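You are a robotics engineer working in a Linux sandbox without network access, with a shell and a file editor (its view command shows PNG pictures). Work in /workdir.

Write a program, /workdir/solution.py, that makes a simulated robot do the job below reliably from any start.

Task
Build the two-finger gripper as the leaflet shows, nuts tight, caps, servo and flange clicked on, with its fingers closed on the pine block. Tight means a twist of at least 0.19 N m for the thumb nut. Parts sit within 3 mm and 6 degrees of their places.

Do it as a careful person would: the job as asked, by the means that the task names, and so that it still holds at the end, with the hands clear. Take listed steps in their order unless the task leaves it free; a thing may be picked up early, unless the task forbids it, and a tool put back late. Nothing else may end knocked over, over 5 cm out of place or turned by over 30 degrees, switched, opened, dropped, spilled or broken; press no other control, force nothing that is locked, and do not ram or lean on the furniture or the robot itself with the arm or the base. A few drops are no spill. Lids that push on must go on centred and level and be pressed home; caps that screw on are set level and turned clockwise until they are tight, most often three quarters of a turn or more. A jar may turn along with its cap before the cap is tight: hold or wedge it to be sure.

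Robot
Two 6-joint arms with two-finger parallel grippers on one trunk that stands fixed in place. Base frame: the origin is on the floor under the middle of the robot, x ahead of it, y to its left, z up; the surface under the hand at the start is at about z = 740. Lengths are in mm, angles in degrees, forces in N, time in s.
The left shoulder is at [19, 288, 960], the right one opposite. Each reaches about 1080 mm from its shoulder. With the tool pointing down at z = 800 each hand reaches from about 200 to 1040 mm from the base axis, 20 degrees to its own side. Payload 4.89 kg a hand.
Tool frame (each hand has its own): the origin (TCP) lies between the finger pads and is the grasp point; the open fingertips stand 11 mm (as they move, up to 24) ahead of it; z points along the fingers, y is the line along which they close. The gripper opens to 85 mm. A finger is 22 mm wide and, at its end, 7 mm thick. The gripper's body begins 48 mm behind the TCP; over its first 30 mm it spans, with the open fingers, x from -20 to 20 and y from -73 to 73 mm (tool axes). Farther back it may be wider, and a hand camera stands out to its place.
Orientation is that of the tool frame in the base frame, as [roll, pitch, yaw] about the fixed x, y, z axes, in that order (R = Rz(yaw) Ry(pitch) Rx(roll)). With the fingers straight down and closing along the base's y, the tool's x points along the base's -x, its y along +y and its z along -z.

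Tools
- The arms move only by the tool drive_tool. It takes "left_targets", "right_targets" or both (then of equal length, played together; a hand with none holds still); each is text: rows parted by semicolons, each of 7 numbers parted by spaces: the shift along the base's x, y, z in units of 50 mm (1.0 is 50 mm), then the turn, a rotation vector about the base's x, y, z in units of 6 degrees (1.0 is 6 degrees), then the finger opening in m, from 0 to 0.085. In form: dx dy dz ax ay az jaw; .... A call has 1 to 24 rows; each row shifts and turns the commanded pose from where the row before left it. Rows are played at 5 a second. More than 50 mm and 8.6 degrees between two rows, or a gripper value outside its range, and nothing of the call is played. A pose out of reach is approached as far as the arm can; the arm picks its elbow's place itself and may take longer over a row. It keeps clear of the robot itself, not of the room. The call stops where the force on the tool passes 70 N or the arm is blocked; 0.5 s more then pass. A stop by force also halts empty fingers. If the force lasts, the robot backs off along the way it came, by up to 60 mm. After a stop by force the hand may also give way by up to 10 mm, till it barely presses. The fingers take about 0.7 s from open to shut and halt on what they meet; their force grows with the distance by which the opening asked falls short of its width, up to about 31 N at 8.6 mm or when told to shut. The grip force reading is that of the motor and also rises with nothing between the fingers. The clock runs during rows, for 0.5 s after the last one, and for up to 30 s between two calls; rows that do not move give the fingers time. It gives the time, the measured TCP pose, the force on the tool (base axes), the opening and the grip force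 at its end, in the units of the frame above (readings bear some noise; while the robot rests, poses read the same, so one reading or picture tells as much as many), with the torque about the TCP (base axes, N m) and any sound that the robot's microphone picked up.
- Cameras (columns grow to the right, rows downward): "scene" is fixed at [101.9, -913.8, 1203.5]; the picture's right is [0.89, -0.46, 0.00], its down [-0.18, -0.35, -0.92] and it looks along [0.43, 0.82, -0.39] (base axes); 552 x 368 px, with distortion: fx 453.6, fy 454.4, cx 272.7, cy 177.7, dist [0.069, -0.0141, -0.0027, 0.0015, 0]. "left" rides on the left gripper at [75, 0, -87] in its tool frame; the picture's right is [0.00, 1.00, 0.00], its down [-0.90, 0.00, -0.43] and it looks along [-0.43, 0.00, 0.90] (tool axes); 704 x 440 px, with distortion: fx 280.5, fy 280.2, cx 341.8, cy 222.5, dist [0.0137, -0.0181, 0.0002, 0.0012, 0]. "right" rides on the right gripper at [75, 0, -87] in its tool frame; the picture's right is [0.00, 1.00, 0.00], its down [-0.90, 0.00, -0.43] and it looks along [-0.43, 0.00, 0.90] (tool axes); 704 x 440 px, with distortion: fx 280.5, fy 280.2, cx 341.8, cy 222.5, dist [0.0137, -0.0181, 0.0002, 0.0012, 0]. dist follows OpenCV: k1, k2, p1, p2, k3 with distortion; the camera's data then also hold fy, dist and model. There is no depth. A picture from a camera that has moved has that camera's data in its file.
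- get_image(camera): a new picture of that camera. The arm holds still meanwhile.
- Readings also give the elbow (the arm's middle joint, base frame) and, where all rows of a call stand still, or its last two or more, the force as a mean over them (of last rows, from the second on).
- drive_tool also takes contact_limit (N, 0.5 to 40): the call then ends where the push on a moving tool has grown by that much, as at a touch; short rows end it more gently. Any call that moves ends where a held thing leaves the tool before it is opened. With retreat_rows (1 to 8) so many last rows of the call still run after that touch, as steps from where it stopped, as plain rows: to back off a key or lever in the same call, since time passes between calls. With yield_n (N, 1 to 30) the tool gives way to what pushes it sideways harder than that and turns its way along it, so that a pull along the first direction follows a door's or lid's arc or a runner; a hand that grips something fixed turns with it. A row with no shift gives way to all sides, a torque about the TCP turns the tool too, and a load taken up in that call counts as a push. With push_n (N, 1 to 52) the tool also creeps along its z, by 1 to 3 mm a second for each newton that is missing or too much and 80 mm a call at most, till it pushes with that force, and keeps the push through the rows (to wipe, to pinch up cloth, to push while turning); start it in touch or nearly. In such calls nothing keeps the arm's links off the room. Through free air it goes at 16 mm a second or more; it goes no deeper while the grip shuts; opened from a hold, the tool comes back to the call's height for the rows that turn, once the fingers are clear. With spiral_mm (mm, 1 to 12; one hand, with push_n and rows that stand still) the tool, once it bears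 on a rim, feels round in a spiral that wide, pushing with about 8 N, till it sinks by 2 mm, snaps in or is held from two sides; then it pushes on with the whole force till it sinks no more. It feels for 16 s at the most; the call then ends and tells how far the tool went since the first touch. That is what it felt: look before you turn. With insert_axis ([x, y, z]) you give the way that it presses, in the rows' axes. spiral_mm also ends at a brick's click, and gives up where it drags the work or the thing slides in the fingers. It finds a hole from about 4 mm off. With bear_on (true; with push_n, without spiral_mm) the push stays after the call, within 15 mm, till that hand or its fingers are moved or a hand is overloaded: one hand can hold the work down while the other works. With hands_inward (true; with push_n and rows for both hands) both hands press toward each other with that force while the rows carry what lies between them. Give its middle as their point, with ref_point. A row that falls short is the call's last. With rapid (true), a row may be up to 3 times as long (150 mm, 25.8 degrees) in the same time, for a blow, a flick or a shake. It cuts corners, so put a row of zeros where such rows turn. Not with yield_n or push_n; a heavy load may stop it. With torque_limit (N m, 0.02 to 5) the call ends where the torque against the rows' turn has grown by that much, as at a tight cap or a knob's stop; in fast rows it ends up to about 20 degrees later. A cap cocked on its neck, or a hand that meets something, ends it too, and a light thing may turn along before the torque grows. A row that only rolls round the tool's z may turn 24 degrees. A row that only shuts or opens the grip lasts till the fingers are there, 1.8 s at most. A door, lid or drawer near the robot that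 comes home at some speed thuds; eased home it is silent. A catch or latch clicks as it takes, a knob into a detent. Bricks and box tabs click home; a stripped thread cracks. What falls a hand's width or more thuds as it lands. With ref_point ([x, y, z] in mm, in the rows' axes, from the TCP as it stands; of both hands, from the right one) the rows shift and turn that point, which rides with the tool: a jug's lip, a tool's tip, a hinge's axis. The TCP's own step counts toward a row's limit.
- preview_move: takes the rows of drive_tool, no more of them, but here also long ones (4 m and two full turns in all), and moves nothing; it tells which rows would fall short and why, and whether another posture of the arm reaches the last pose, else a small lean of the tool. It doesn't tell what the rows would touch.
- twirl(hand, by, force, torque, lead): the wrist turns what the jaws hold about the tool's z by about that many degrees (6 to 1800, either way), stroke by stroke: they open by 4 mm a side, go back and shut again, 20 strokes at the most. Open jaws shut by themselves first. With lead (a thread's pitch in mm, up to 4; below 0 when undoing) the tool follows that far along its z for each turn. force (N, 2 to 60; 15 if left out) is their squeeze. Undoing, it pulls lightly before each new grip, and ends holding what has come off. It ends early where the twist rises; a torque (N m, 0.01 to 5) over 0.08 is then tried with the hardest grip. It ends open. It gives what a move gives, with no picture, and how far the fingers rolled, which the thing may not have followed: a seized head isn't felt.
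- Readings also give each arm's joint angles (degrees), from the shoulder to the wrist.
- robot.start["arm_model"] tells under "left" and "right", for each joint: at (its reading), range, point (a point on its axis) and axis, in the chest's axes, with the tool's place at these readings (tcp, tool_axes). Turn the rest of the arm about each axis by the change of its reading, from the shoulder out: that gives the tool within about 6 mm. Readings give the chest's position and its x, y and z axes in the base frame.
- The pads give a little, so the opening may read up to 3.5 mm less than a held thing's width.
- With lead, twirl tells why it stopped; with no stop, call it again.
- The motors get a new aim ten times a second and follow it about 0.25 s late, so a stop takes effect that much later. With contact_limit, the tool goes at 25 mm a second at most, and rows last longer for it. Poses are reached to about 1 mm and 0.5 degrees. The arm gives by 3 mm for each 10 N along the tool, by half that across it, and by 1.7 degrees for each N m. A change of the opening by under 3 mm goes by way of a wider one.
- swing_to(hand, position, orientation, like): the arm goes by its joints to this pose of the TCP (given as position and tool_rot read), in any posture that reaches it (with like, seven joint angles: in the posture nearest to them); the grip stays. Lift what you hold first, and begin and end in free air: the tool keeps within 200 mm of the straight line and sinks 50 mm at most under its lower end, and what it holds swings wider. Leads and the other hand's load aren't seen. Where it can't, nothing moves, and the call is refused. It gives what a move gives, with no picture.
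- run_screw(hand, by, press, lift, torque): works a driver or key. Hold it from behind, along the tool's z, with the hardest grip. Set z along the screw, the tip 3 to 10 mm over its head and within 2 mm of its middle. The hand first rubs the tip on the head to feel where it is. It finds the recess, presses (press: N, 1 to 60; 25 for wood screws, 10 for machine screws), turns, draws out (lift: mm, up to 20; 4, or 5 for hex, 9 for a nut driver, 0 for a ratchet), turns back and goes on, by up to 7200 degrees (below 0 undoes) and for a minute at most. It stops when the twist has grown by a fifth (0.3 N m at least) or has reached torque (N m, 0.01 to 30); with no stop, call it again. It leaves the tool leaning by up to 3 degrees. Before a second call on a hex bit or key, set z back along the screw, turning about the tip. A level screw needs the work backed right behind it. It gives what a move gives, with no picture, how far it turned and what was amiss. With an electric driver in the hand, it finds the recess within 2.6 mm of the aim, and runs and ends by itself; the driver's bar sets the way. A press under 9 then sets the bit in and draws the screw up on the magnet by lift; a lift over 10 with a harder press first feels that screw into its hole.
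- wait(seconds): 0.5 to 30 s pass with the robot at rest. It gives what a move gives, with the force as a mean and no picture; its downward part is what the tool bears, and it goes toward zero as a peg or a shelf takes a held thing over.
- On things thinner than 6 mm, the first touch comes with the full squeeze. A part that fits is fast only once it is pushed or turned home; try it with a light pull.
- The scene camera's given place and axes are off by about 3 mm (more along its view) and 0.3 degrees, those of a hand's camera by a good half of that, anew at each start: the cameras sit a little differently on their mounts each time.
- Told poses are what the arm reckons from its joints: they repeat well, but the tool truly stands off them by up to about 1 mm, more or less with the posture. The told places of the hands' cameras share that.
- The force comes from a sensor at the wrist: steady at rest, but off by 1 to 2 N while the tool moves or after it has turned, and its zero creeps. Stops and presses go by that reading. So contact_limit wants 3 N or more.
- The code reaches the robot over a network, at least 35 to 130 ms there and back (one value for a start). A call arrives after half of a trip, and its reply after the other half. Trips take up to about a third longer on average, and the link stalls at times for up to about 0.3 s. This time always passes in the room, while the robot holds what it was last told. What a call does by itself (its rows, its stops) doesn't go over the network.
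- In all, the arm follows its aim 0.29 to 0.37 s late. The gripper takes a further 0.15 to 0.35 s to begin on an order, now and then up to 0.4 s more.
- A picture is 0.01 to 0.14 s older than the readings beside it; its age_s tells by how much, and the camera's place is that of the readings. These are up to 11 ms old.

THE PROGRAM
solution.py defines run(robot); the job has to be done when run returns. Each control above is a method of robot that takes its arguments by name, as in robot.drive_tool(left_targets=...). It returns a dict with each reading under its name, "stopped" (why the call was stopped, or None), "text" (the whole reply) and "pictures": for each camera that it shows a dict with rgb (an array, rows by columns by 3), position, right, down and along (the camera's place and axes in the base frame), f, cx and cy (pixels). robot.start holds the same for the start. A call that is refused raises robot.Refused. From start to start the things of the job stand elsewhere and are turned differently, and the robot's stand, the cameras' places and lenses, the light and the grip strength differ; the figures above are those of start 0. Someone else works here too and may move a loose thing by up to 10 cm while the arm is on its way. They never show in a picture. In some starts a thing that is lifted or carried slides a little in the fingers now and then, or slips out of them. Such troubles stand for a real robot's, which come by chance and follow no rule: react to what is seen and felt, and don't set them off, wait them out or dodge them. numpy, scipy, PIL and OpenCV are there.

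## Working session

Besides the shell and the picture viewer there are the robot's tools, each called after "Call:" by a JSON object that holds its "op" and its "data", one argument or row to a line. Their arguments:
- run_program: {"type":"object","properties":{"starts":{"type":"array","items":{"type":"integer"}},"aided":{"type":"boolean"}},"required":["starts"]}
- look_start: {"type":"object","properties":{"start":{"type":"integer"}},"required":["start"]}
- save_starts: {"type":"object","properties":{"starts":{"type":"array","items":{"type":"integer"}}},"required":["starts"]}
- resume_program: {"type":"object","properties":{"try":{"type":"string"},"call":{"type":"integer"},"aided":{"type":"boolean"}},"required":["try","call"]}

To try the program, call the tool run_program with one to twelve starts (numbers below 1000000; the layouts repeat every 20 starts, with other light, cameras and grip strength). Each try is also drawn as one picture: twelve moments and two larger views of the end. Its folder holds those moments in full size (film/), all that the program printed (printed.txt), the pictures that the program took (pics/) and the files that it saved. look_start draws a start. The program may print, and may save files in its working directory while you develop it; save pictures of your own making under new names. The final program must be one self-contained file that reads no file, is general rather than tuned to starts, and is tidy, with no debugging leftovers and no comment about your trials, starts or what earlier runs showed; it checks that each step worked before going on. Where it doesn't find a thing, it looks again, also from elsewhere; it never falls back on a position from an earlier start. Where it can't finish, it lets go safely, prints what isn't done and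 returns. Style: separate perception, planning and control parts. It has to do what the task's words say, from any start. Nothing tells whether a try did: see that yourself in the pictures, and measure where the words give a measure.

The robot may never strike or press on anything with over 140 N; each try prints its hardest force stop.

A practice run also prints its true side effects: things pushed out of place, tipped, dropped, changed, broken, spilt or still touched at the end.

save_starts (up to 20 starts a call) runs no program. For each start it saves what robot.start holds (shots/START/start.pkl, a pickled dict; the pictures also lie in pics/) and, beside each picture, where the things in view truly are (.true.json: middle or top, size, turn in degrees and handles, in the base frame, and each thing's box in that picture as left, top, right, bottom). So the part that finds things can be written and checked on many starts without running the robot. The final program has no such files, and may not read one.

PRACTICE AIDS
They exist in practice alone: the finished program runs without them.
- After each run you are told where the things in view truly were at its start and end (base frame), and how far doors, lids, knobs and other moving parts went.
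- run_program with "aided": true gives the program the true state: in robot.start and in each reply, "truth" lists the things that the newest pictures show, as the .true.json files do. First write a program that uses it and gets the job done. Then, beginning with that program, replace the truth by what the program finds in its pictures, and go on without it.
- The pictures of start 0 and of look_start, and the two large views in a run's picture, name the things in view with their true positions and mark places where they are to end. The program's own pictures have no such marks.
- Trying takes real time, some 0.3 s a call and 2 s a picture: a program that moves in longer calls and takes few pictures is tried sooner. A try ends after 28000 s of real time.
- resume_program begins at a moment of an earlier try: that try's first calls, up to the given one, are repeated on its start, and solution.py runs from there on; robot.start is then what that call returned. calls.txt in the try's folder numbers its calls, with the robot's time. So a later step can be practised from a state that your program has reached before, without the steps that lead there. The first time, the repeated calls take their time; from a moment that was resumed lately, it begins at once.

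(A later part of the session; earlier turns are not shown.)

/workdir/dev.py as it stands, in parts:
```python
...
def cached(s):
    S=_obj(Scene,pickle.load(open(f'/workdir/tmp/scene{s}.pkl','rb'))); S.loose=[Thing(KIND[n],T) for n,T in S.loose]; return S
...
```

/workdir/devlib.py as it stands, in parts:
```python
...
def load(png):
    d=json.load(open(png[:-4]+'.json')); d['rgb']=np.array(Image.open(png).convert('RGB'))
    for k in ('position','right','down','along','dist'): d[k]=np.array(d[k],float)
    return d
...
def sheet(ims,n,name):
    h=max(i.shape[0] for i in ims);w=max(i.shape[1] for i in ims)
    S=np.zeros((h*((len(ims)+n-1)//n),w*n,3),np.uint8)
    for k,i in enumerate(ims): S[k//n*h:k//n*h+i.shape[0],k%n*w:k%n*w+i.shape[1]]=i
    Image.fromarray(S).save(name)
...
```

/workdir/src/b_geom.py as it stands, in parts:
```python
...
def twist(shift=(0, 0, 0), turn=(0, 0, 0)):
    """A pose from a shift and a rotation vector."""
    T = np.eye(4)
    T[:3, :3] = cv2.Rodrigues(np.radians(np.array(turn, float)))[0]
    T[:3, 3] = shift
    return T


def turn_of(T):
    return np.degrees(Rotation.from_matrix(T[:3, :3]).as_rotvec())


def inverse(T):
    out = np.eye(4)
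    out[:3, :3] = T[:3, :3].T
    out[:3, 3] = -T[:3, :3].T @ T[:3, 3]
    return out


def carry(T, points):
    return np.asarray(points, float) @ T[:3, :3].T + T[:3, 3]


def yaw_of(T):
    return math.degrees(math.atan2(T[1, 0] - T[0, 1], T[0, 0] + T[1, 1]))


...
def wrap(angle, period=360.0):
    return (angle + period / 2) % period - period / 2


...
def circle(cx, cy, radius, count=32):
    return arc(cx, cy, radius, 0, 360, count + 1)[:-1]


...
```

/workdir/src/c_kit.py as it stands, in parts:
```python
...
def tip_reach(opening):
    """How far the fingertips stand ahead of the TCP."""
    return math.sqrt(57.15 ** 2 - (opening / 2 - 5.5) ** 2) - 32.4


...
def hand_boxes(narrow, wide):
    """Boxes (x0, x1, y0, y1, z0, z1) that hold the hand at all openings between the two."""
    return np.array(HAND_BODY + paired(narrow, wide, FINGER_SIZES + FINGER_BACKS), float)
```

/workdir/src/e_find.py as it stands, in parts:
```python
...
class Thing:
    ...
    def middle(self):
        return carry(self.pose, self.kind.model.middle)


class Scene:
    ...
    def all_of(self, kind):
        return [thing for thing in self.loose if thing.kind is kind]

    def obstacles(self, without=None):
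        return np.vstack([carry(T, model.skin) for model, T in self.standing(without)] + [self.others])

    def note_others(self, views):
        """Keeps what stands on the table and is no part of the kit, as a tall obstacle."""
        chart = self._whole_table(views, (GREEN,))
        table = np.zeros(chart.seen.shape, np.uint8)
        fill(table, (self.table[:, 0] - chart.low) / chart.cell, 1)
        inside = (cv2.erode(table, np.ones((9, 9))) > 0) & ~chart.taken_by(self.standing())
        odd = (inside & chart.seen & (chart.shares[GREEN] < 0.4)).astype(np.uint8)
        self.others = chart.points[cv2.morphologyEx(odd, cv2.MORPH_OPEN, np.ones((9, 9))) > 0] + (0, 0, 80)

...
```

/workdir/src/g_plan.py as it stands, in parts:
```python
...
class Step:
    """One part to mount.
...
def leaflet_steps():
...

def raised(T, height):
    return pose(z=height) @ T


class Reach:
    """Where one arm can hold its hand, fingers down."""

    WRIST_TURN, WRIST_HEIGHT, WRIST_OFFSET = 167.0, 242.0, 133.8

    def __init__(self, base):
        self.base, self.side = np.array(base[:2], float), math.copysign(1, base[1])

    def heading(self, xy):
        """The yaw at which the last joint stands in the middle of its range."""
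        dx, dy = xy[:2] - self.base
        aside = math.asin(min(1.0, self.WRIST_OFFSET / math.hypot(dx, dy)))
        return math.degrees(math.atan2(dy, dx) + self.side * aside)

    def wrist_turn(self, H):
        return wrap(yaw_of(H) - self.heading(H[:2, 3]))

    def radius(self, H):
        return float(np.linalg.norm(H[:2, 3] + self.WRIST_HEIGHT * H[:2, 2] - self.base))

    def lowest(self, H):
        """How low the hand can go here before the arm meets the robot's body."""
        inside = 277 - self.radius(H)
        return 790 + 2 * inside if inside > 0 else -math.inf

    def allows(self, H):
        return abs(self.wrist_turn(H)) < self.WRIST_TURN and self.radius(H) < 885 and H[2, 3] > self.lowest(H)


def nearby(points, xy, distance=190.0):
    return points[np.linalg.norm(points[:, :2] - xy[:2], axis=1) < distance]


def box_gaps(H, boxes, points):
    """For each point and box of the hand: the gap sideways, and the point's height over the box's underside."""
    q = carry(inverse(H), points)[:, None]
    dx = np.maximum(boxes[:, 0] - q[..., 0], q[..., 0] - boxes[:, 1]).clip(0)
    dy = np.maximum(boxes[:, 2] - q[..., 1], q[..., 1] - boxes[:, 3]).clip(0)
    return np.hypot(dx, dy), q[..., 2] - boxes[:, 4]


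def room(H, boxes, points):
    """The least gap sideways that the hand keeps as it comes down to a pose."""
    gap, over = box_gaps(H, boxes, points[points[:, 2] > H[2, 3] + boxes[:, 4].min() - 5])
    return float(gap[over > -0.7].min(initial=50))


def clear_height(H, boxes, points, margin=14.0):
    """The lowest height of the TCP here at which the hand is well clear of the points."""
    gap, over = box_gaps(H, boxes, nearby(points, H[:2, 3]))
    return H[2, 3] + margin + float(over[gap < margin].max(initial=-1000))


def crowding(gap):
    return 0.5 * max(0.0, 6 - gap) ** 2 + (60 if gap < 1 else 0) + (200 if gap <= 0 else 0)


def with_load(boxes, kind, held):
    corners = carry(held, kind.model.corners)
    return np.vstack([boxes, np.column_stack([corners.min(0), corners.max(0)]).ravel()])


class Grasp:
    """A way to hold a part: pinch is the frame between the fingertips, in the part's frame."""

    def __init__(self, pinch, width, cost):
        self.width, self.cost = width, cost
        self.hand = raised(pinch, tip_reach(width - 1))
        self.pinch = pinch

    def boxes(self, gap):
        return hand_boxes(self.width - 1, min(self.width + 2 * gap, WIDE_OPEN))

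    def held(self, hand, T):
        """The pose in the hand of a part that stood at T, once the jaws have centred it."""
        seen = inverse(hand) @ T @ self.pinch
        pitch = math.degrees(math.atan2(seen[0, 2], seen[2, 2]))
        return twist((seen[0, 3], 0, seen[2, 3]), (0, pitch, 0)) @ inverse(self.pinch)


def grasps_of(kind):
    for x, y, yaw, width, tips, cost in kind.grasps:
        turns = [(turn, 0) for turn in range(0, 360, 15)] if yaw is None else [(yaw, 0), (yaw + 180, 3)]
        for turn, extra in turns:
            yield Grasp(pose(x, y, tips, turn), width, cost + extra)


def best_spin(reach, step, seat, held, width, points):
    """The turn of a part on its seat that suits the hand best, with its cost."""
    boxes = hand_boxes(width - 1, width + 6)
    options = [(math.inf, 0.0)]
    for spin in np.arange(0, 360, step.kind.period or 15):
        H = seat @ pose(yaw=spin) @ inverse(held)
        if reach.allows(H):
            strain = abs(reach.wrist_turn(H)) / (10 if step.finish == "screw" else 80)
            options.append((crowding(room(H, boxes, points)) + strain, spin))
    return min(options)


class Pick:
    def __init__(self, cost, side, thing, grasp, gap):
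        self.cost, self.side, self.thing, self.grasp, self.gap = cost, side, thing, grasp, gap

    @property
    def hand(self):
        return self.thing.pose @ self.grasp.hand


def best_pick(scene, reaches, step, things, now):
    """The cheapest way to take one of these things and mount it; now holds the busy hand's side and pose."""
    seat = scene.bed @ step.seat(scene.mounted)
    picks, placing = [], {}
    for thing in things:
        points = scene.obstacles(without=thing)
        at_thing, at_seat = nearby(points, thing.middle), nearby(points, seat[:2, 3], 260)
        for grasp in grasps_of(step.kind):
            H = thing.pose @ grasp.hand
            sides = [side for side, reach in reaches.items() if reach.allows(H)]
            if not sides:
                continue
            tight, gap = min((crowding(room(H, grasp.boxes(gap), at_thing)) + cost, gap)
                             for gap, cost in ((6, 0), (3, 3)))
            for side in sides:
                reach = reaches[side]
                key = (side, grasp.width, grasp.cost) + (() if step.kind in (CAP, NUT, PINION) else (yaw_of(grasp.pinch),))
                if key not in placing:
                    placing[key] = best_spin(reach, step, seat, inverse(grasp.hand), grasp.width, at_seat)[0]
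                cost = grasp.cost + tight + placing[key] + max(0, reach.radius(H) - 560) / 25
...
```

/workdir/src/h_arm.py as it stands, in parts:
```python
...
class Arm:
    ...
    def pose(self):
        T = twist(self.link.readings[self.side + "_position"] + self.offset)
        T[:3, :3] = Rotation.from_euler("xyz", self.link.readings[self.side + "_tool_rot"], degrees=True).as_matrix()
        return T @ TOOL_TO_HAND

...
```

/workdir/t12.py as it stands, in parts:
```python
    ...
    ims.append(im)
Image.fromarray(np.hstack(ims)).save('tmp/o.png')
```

```bash
cd /workdir; python - <<'E'
s=open('src/g_plan.py').read()
a=s.index('def best_spin')
s=s[:a]+'''def best_spin(reach, step, seat, held, width, points):
    """The turn of a part on its seat that suits the hand best, with its cost."""
    boxes = hand_boxes(width - 1, width + RELEASE)
    options = [(math.inf, 0.0)]
    for spin in np.arange(0, 360, step.kind.period or 15):
        H = seat @ pose(yaw=spin) @ inverse(held)
        if reach.allows(H):
            strain = abs(reach.wrist_turn(H)) / (10 if step.finish == "screw" else 80)
            options.append((crowding(room(H, boxes, points)) + strain, spin))
    return min(options)


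class Pick:
    """A way to take a thing; unless it is direct, the thing is then put down to be gripped anew."""

    def __init__(self, cost, side, thing, grasp, gap, direct):
        self.cost, self.side, self.thing, self.grasp, self.gap, self.direct = cost, side, thing, grasp, gap, direct

    @property
    def hand(self):
        return self.thing.pose @ self.grasp.hand


class PickPlanner:
    """Weighs the ways to take a part for one step; reaches holds each hand's reach under its side."""

    DETOUR_COST = 30.0

    def __init__(self, scene, reaches, step):
        self.scene, self.reaches = scene, reaches
        self.grasps = list(grasps_of(step.kind))
        seat = scene.bed @ step.seat(scene.mounted)
        points = nearby(scene.obstacles(), seat[:2, 3], 260)
        self.mounting, known = {}, {}
        for (side, reach), grasp in itertools.product(reaches.items(), self.grasps):
            key = side, grasp.family
            if key not in known:
                known[key] = best_spin(reach, step, seat, inverse(grasp.hand), grasp.width, points)[0]
            self.mounting[side, grasp] = grasp.cost + known[key]
        self.detour = self.DETOUR_COST + min(self.mounting.values())

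    def options(self, thing, busy_side, busy_pose):
        points = nearby(self.scene.obstacles(without=thing), thing.middle, 260)
        for grasp in self.grasps:
            H = thing.pose @ grasp.hand
            sides = [side for side, reach in self.reaches.items() if reach.allows(H)]
            if not sides:
                continue
            tight, gap = min((crowding(room(H, grasp.boxes(gap), points)) + cost, gap) for gap, cost in ((6, 0), (3, 3)))
            for side in sides:
                reach, mounting = self.reaches[side], self.mounting[side, grasp]
                cost = tight + min(mounting, self.detour + grasp.cost) + reach.stretch(H)
                turn = wrap(yaw_of(H) - yaw_of(busy_pose)) if side == busy_side else 120 + abs(reach.wrist_turn(H))
                yield Pick(cost + abs(turn) / 60, side, thing, grasp, gap, mounting <= self.detour + grasp.cost)

    def best(self, things, busy_side, busy_pose):
        picks = [pick for thing in things for pick in self.options(thing, busy_side, busy_pose)]
        return min(picks, key=lambda pick: pick.cost, default=None)

    def resting_place(self, side, hand, load):
        """A pose on the free table where this hand can leave its load and it can be taken well."""
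        scene, reach, model = self.scene, self.reaches[side], load.kind.model
        points = scene.obstacles()[::3, :2]
        spots = []
        for xy in itertools.product(range(360, 760, 25), range(-550, 551, 25)):
            free = np.linalg.norm(points - xy, axis=1).min() - model.radius
            if scene.table_margin(xy) > model.radius + 30 and reach.allows(pose(*xy, scene.level, reach.heading(xy))):
                spots.append((np.linalg.norm(hand[:2, 3] - xy) + 12 * max(0, 45 - free), xy))
        options = []
        for far, xy in sorted(spots)[:4]:
            for yaw in range(0, 360, 30):
                T = pose(*xy, scene.level, yaw) @ pose(*-model.middle[:2])
                H = T @ inverse(load.held)
                if reach.allows(H):
                    tight = crowding(room(H, hand_boxes(load.width, load.width + 12), nearby(scene.obstacles(), H[:2, 3])))
                    then = self.best([Thing(load.kind, T)], side, H)
                    turn = abs(reach.wrist_turn(H) - reach.wrist_turn(hand))
                    options.append((far / 30 + turn / 60 + tight + (then.cost if then else 1000), T))
        return min(options, key=lambda option: option[0], default=(0, None))[1]


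PATH_SPACING = 12.0


def path_over(scene, reach, points, line, start, goal, boxes, cruise):
    """Poses along a line on the table, each as low as the things round it allow, and what the path costs."""
    yaws = [reach.heading(H[:2, 3]) + reach.wrist_turn(H) for H in (start, goal)]
    leans = [turn_of(pose(yaw=-yaw) @ H) for yaw, H in zip(yaws, (start, goal))]
    run = np.append(0, np.cumsum(np.linalg.norm(np.diff(line, axis=0), axis=1) + 1e-3))
    turn = abs(yaws[1] - yaws[0]) + np.linalg.norm(leans[1] - leans[0])
    shares = np.linspace(0, 1, 2 + int(max(run[-1] / PATH_SPACING, turn / 4)))
    path = [pose(np.interp(s * run[-1], run, line[:, 0]), np.interp(s * run[-1], run, line[:, 1]), 0,
                 yaws[0] + s * (yaws[1] - yaws[0])) @ twist(turn=leans[0] + s * (leans[1] - leans[0])) for s in shares]
    on_table = np.array([scene.level - lowest_corner(H, boxes) for H in path])
    heights = on_table + np.clip(0.8 * run[-1] * np.minimum(shares, 1 - shares), 12, cruise)
    heights = np.maximum(heights, [max(clear_height(H, boxes, points), reach.lowest(H)) for H in path])
    cost = (2 + np.clip(heights - on_table - cruise, 0, None) / 12).sum()
    cost += 50 * sum(scene.table_margin(H[:2, 3]) < 40 or reach.radius(H) > reach.FARTHEST for H in path)
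    apart = np.abs(np.arange(len(path))[:, None] - np.arange(len(path)))
    heights = (heights - PATH_SPACING * np.clip(apart - 2, 0, None)).max(1)
    for end, H in ((0, start), (-1, goal)):
        heights = np.maximum(heights, H[2, 3] - PATH_SPACING * apart[end])
    return cost, [raised(H, height) for H, height in zip(path, heights)]


def way(scene, reach, start, goal, boxes, cruise):
    """Poses from above the start to above the goal, clear of all things and cruise mm over the table."""
    a, b = start[:2, 3], goal[:2, 3]
    aside = np.array([a[1] - b[1], b[0] - a[0]]) / max(np.linalg.norm(b - a), 1)
    lines = [np.array([a, b])]
    if np.linalg.norm(b - a) > 120:
        lines += [np.array([a, a + share * (b - a) + offset * aside, b])
                  for share in (0.3, 0.6, 0.95) for offset in (-130, -65, 65, 130)]
    points = nearby(scene.obstacles(), (a + b) / 2, np.linalg.norm(b - a) / 2 + 330)
    options = []
    for line in lines:
        options.append(path_over(scene, reach, points, line, start, goal, boxes, cruise))
        if options[0][0] < 2.3 * len(options[0][1]):
            break
    return min(options, key=lambda option: option[0])[1]
'''
s=s.replace('''    WRIST_TURN, WRIST_HEIGHT, WRIST_OFFSET = 167.0, 242.0, 133.8
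''','''    WRIST_TURN, WRIST_HEIGHT, WRIST_OFFSET, NEAREST, FARTHEST = 166.0, 242.0, 133.8, 277.0, 885.0
''')
s=s.replace("inside = 277 - self.radius(H)","inside = self.NEAREST - self.radius(H)")
s=s.replace('''        return abs(self.wrist_turn(H)) < self.WRIST_TURN and self.radius(H) < 885 and H[2, 3] > self.lowest(H)
''','''        return abs(self.wrist_turn(H)) < self.WRIST_TURN and self.radius(H) < self.FARTHEST and H[2, 3] > self.lowest(H)

    def stretch(self, H):
        """A cost for reaching far out or into the other arm's half."""
        return max(0, self.radius(H) - 560) / 25 + max(0, -self.side * H[1, 3] - 150) / 10
''')
s=s.replace('''def clear_height(H, boxes, points, margin=14.0):
    """The lowest height of the TCP here at which the hand is well clear of the points."""
    gap, over = box_gaps(H, boxes, nearby(points, H[:2, 3]))
    return H[2, 3] + margin + float(over[gap < margin].max(initial=-1000))
''','''def box_corners(boxes):
    return np.stack([boxes[:, list(corner)] for corner in itertools.product((0, 1), (2, 3), (4, 5))], 1)


def lowest_corner(H, boxes):
    return float(carry(H, box_corners(boxes))[..., 2].min())


def clear_height(H, boxes, points, margin=12.0):
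    """The lowest height of the TCP here at which the hand is well clear of the points."""
    level = pose(*H[:3, 3], yaw_of(H))
    corners = carry(inverse(level) @ H, box_corners(boxes))
    upright = np.stack([corners.min(1), corners.max(1)], 2).reshape(-1, 6)
    gap, over = box_gaps(level, upright, nearby(points, H[:2, 3], np.abs(upright[:, :4]).max() + 70))
    return H[2, 3] + margin + float(over[gap < margin].max(initial=-2000))
''')
s=s.replace('''    def __init__(self, pinch, width, cost):
        self.width, self.cost = width, cost
        self.hand = raised(pinch, tip_reach(width - 1))
        self.pinch = pinch
''','''    def __init__(self, pinch, width, cost, family=None):
        self.pinch, self.width, self.cost, self.family = pinch, width, cost, family
        self.hand = pinch @ pose(z=tip_reach(width - 1))
''')
s=s.replace('''    """A way to hold a part: pinch is the frame between the fingertips, in the part's frame."""''','''    """A way to hold a part: pinch is the frame between the fingertips, in the part's frame.

    Grasps of one family differ only by a turn of a round part, so they mount it equally well.
    """''')
s=s.replace('''        turns = [(turn, 0) for turn in range(0, 360, 15)] if yaw is None else [(yaw, 0), (yaw + 180, 3)]
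        for turn, extra in turns:
            yield Grasp(pose(x, y, tips, turn), width, cost + extra)''','''        if yaw is None:
            yield from (Grasp(pose(x, y, tips, turn), width, cost, tips) for turn in range(0, 360, 15))
        else:
            yield from (Grasp(pose(x, y, tips, yaw + turn), width, cost + turn / 60, (x, tips, yaw + turn))
                        for turn in (0, 180))''')
s=s.replace('''def raised(T, height):''','''RELEASE = 6.0


def raised(T, height):''')
open('src/g_plan.py','w').write(s)
s=open('src/e_find.py').read()
s=s.replace('''    def note_others(self, views):''','''    def table_margin(self, xy):
        return cv2.pointPolygonTest(self.table, (float(xy[0]), float(xy[1])), True)

    def note_others(self, views):''')
open('src/e_find.py','w').write(s)
E
sed -i 's/dx, dy = xy\[:2\] - self.base/dx, dy = np.subtract(xy[:2], self.base)/' src/g_plan.py
cat > t11.py <<'E'
from dev import *
class Load:
    def __init__(s,k,w,h): s.kind,s.width,s.held=k,w,h
R={'left':Reach((60,420)),'right':Reach((60,-420))}
for s in map(int,sys.argv[2:]):
  S=cached(s); now=('right',pose(500,-200,1000)); t0=time.time()
  for step in leaflet_steps():
    t=time.time()
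    for k in range(3):
        P=PickPlanner(S,R,step); p=P.best(S.all_of(step.kind),*now)
        if p is None or p.direct: break
        S.loose.remove(p.thing); T=P.resting_place(p.side,p.hand,Load(step.kind,p.grasp.width,inverse(p.grasp.hand)))
        print(s,step.name,'relay',p.side,round(p.cost),p.thing.middle[:2],round(yaw_of(p.thing.pose)),'->',T[:2,3],round(yaw_of(T)))
        S.loose.append(Thing(step.kind,T))
    if p is None:
        print(s,step.name,'NONE',[(t.middle,yaw_of(t.pose)) for t in S.all_of(step.kind)]); S.mounted[step.name]=Thing(step.kind,step.seat(S.mounted)); continue
    seat=S.bed@step.seat(S.mounted); held=inverse(p.grasp.hand)
    S.loose.remove(p.thing)
    c,spin=best_spin(R[p.side],step,seat,held,p.grasp.width,nearby(S.obstacles(),seat[:2,3],260))
    goal=seat@pose(yaw=spin)@inverse(held)
    if sys.argv[1]=='v':
        path=way(S,R[p.side],raised(p.hand,20),raised(goal,30),with_load(p.grasp.boxes(0),step.kind,held),12)
        print(np.array([(H@held)[2,3]-740 for H in path[::2]]).round().astype(int))
    if sys.argv[1]=='v' or p.cost>26: print(s,f'{step.name:18s}{p.side:6s} cost {p.cost:.1f} place {c:.1f} gap {p.gap} pinch',p.grasp.pinch[:3,3],round(yaw_of(p.grasp.pinch)),'at',p.thing.middle[:2],f'turn {R[p.side].wrist_turn(p.hand):.0f}->{R[p.side].wrist_turn(goal):.0f} {time.time()-t:.1f}s')
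    S.mounted[step.name]=Thing(step.kind,step.seat(S.mounted)@pose(yaw=spin)); now=(p.side,goal)
E
python t11.py v 0; time python t11.py q $(seq 0 19)
```

```text
[20 28 28 28 28 28 28 28 28 16 12 12 12 15 39 53 53 53 39 39 39 44 56 56 56 56 56 56 56]
0 red gear link     right  cost 6.8 place 0.1 gap 6 pinch [39.   0.   1.5] 180 at [ 598.92 -395.14] turn -164->9 0.7s
[22 22 22 22 28 28 38 38 38]
0 blue gear link    left   cost 6.3 place 0.3 gap 6 pinch [39.   0.   1.5] 0 at [634.34 257.13] turn -92->-24 0.4s
[20 12 12 28 28 32 37 39 39 57 57 57 57 57 57 56]
0 red plain link    left   cost 11.0 place 8.9 gap 6 pinch [55.   0.   1.5] 0 at [331.7  -62.16] turn 36->-99 0.1s
[32 32 24 22 22 22 22 22 22 28 28 38 38 39 46 56 56]
0 blue plain link   left   cost 18.2 place 6.0 gap 6 pinch [55.   0.   1.5] 0 at [646.11  92.27] turn 94->-20 0.6s
[20 12 12 28 28 28 28 28 45 57 57 57 38 38]
0 drive pinion      right  cost 2.2 place 0.2 gap 6 pinch [ 0.  0. 12.] 30 at [ 351.59 -120.01] turn 1->18 0.5s
[20 12 12 22 22 22 22 28 28 38 38 54 57 57 57 57]
0 gear cover        left   cost 6.9 place 1.4 gap 6 pinch [-12.    0.    1.5] 180 at [626.87 417.77] turn 13->112 0.4s
[20 12 12 12 12 12 12 12 12 28 28 28 29 53 53 53 53 47 56 56 65]
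0 rear thumb nut    right  cost 2.2 place 0.2 gap 6 pinch [0. 0. 4.] 15 at [ 391.67 -208.24] turn 2->2 0.8s
[20 12 12 12 12 12 12 23 39 45 57 57 57 57]
0 front thumb nut   right  cost 0.4 place 0.4 gap 6 pinch [0. 0. 4.] 45 at [ 303.72 -189.47] turn 25->-4 0.5s
[20 12 12 12 12 12 12 12 12 12 12 12 22 28 28 33 57 57 57 46 34 32 32 50 65 65 65]
0 flange            left   cost 33.0 place 1.3 gap 6 pinch [2.5 0.  6. ] 180 at [ 304.68 -348.22] turn 37->101 0.7s
[20 12 22 22 38 47 47 54 54]
0 servo             left   cost 3.4 place 0.9 gap 6 pinch [ 9.5  0.  14. ] 0 at [309.82  86.9 ] turn -27->-70 0.5s
[20 12 12 12 12 12 12 12 12 22 39 39 45 57 57]
0 red finger        right  cost 15.7 place 1.5 gap 6 pinch [98.6 13.9 13. ] 0 at [ 502.81 -261.94] turn 14->-119 0.4s
[20 12 22 22 22 22 22 22 28 38 57 57 65 89 89 89 89 87 75]
0 blue finger       left   cost 16.3 place 0.7 gap 6 pinch [ 98.6 -13.9  13. ] 0 at [379.58 376.76] turn -96->-57 0.9s
[20 12 12 12 12 14 33 57 57 66]
0 rear red cap      left   cost 2.9 place 2.9 gap 6 pinch [0. 0. 3.] -90 at [361.13 190.73] turn -73->0 0.8s
[21 45 57 61 66]
0 front red cap     left   cost 3.0 place 3.0 gap 6 pinch [0. 0. 3.] -30 at [360.47   7.01] turn 9->3 0.2s
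[20 12 12 12 12 12 12 19 36 39 39 39 39 39 27 12 12 12 12 25 49 57 57]
0 rear blue cap     right  cost 5.1 place 3.0 gap 6 pinch [0. 0. 3.] 0 at [ 368.46 -303.15] turn 3->-17 0.7s
[20 12 12 12 12 12 12 12 12 12 19 36 45 67 67 67]
0 front blue cap    right  cost 3.1 place 3.1 gap 6 pinch [0. 0. 3.] 15 at [ 600.46 -326.49] turn 19->-15 0.6s
[105 105 105 105  94  70  46  22  12  12  12  12  12  12  12  15  39  39  46  70  70  70  70]
0 red pad           right  cost 2.7 place 0.8 gap 6 pinch [0. 0. 6.] 0 at [ 464.49 -500.19] turn 162->61 0.4s
[20 12 12 12 12 12 12 12 12 12 22 22 22 22 22 22 22 22 22 22 12 12 27 34 34 28 52 70 70 70]
0 blue pad          left   cost 4.4 place 0.7 gap 6 pinch [0. 0. 6.] 0 at [443.69 510.  ] turn 103->-57 1.2s
[20 12 12 12 12 12 12 12 27 39 48 72 72 72 72]
0 pine block        right  cost 4.6 place 0.8 gap 6 pinch [ 0.  0. 62.] 0 at [ 452.   -406.64] turn 105->66 0.3s
0 flange            left   cost 33.0 place 1.3 gap 6 pinch [2.5 0.  6. ] 180 at [ 304.68 -348.22] turn 37->101 0.0s
2 blue gear link    left   cost 97.7 place 3.1 gap 6 pinch [35.   0.   1.5] 180 at [836.49 245.7 ] turn 164->160 0.0s
3 blue plain link relay right 56 [ 373.24 -198.38] -57 -> [ 510.  -297.5] -90
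3 flange            right  cost 282.2 place 0.7 gap 6 pinch [2.5 0.  6. ] 180 at [ 533.95 -507.85] turn -93->51 0.0s
3 blue pad          left   cost 30.3 place 0.6 gap 6 pinch [0. 0. 6.] 180 at [ 307.92 -322.85] turn -2->-51 0.0s
6 blue plain link   left   cost 29.3 place 6.0 gap 3 pinch [55.   0.   1.5] 0 at [724.13  26.47] turn 136->-17 0.1s
11 blue gear link    right  cost 35.8 place 0.9 gap 6 pinch [39.   0.   1.5] 0 at [373.33 379.61] turn 140->-69 0.0s
11 blue plain link   right  cost 290.9 place 7.2 gap 6 pinch [55.   0.   1.5] 180 at [ 535.9  -317.97] turn 5->116 0.1s
12 red finger relay right 43 [ 501.6  -224.55] -92 -> [ 478.97 -145.98] -90
13 blue pad          left   cost 32.5 place 0.7 gap 6 pinch [0. 0. 6.] 0 at [ 318.6  -332.62] turn 127->-54 0.0s
14 red gear link     right  cost 90.2 place 2.0 gap 3 pinch [35.   0.   1.5] 180 at [612.73 -49.15] turn -109->9 0.0s
14 front blue cap NONE [(array([330.58, 432.47, 747.75]), 0.0)]
14 blue pad          right  cost 37.8 place 0.8 gap 6 pinch [0. 0. 6.] 0 at [282.92 392.29] turn 112->65 0.0s
15 red gear link     right  cost 287.1 place 2.0 gap 6 pinch [39.   0.   1.5] 0 at [ 727.26 -303.58] turn 75->-162 0.0s
17 blue plain link   right  cost 44.3 place 6.7 gap 6 pinch [55.   0.   1.5] 0 at [328.22 356.75] turn 34->-72 0.0s
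18 red finger        right  cost 293.9 place 0.8 gap 6 pinch [98.6 13.9 13. ] 180 at [ 397.65 -465.71] turn -59->64 0.0s
19 flange            right  cost 90.0 place 0.6 gap 3 pinch [ 2.5  0.  19. ] 180 at [ 606.59 -118.28] turn -146->47 0.0s
real	0m34.691s
user	0m31.227s
sys	0m3.632s
```

```bash
cd /workdir; cat > t14.py <<'E'
from dev import *
R={'left':Reach((60,420)),'right':Reach((60,-420))}
steps={s.name:s for s in leaflet_steps()}
ims=[]
for s,name,xy in [(2,'blue gear link',(836,246)),(3,'flange',(534,-508)),(11,'flange',(536,-318)),(14,'red gear link',(613,-49)),(15,'red gear link',(727,-304)),(18,'flange',(398,-466)),(19,'flange',(607,-118)),(6,'flange',(724,26))]:
    S=cached(s); th=min(S.loose,key=lambda t:np.linalg.norm(t.middle[:2]-xy))
    st=Step('x',th.kind,lambda m:pose(0,0,200),10)
    P=PickPlanner(S,R,st); p=P.best([th],'left',pose())
    im=np.full((300,300,3),255,np.uint8); px=lambda P_:((P_[...,[1,0]]-th.middle[[1,0]])*-1.1+150)
    pts=S.obstacles(); pts=pts[np.argsort(pts[:,2])]
    for q,z in zip(px(pts).astype(int),pts[:,2]): cv2.circle(im,tuple(int(a) for a in q),1,(int(min(255,(z-740)*2.5)),150,int(max(0,255-(z-740)*4))),-1)
    B=p.grasp.boxes(p.gap); gap,over=box_gaps(p.hand,B,S.obstacles(th)); g=np.where(over>-.7,gap,99).min(0)
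    for b,gg in zip(B,g): cv2.polylines(im,[px(carry(p.hand,[[b[0],b[2],0],[b[1],b[2],0],[b[1],b[3],0],[b[0],b[3],0]])).astype(np.int32)],True,(255,0,0) if gg<2 else (0,0,0))
    cv2.putText(im,f'{s} {th.kind.name} {p.cost:.0f}',(3,12),0,.45,(0,0,0)); ims.append(im); print(s,g.round())
sheet(ims,4,'tmp/o.png')
E
python t14.py
```

```text
2 [11. 15.  0.  1. 27. 21. 49. 15. 50. 10. 47.  3. 49. 11. 50.  7. 50.  2. 49.  0. 49.]
3 [23.  0. 99. 99. 99. 29. 78. 24. 79. 16. 73.  6. 76. 20. 79. 16. 78. 12. 77.  8. 77.]
11 [99. 99. 99. 99. 99.  5. 34.  0. 34. 99. 99. 99. 99.  0. 34.  0. 42. 99. 87. 99. 99.]
14 [87. 54. 92. 99. 99. 11. 36.  4. 37. 97. 77. 88. 65.  0. 37. 14. 54. 93. 63. 89. 63.]
15 [29.  0. 32. 99. 31. 73. 45. 74. 38. 66. 34. 72. 20. 74. 34. 73. 30. 73. 25. 73. 21.]
18 [24.  0. 99. 99. 99. 72. 34. 72. 27. 71. 24. 72.  9. 72. 23. 72. 19. 72. 14. 72. 10.]
19 [99. 99. 99. 99. 99. 37.  2. 39.  1. 95. 99. 80. 99. 94. 99. 89. 99. 85. 99. 81. 99.]
6 [93. 68. 84. 62. 99. 15. 40. 10. 42. 91. 79. 86. 74.  6. 41. 73. 69. 90. 72. 87. 72.]
```

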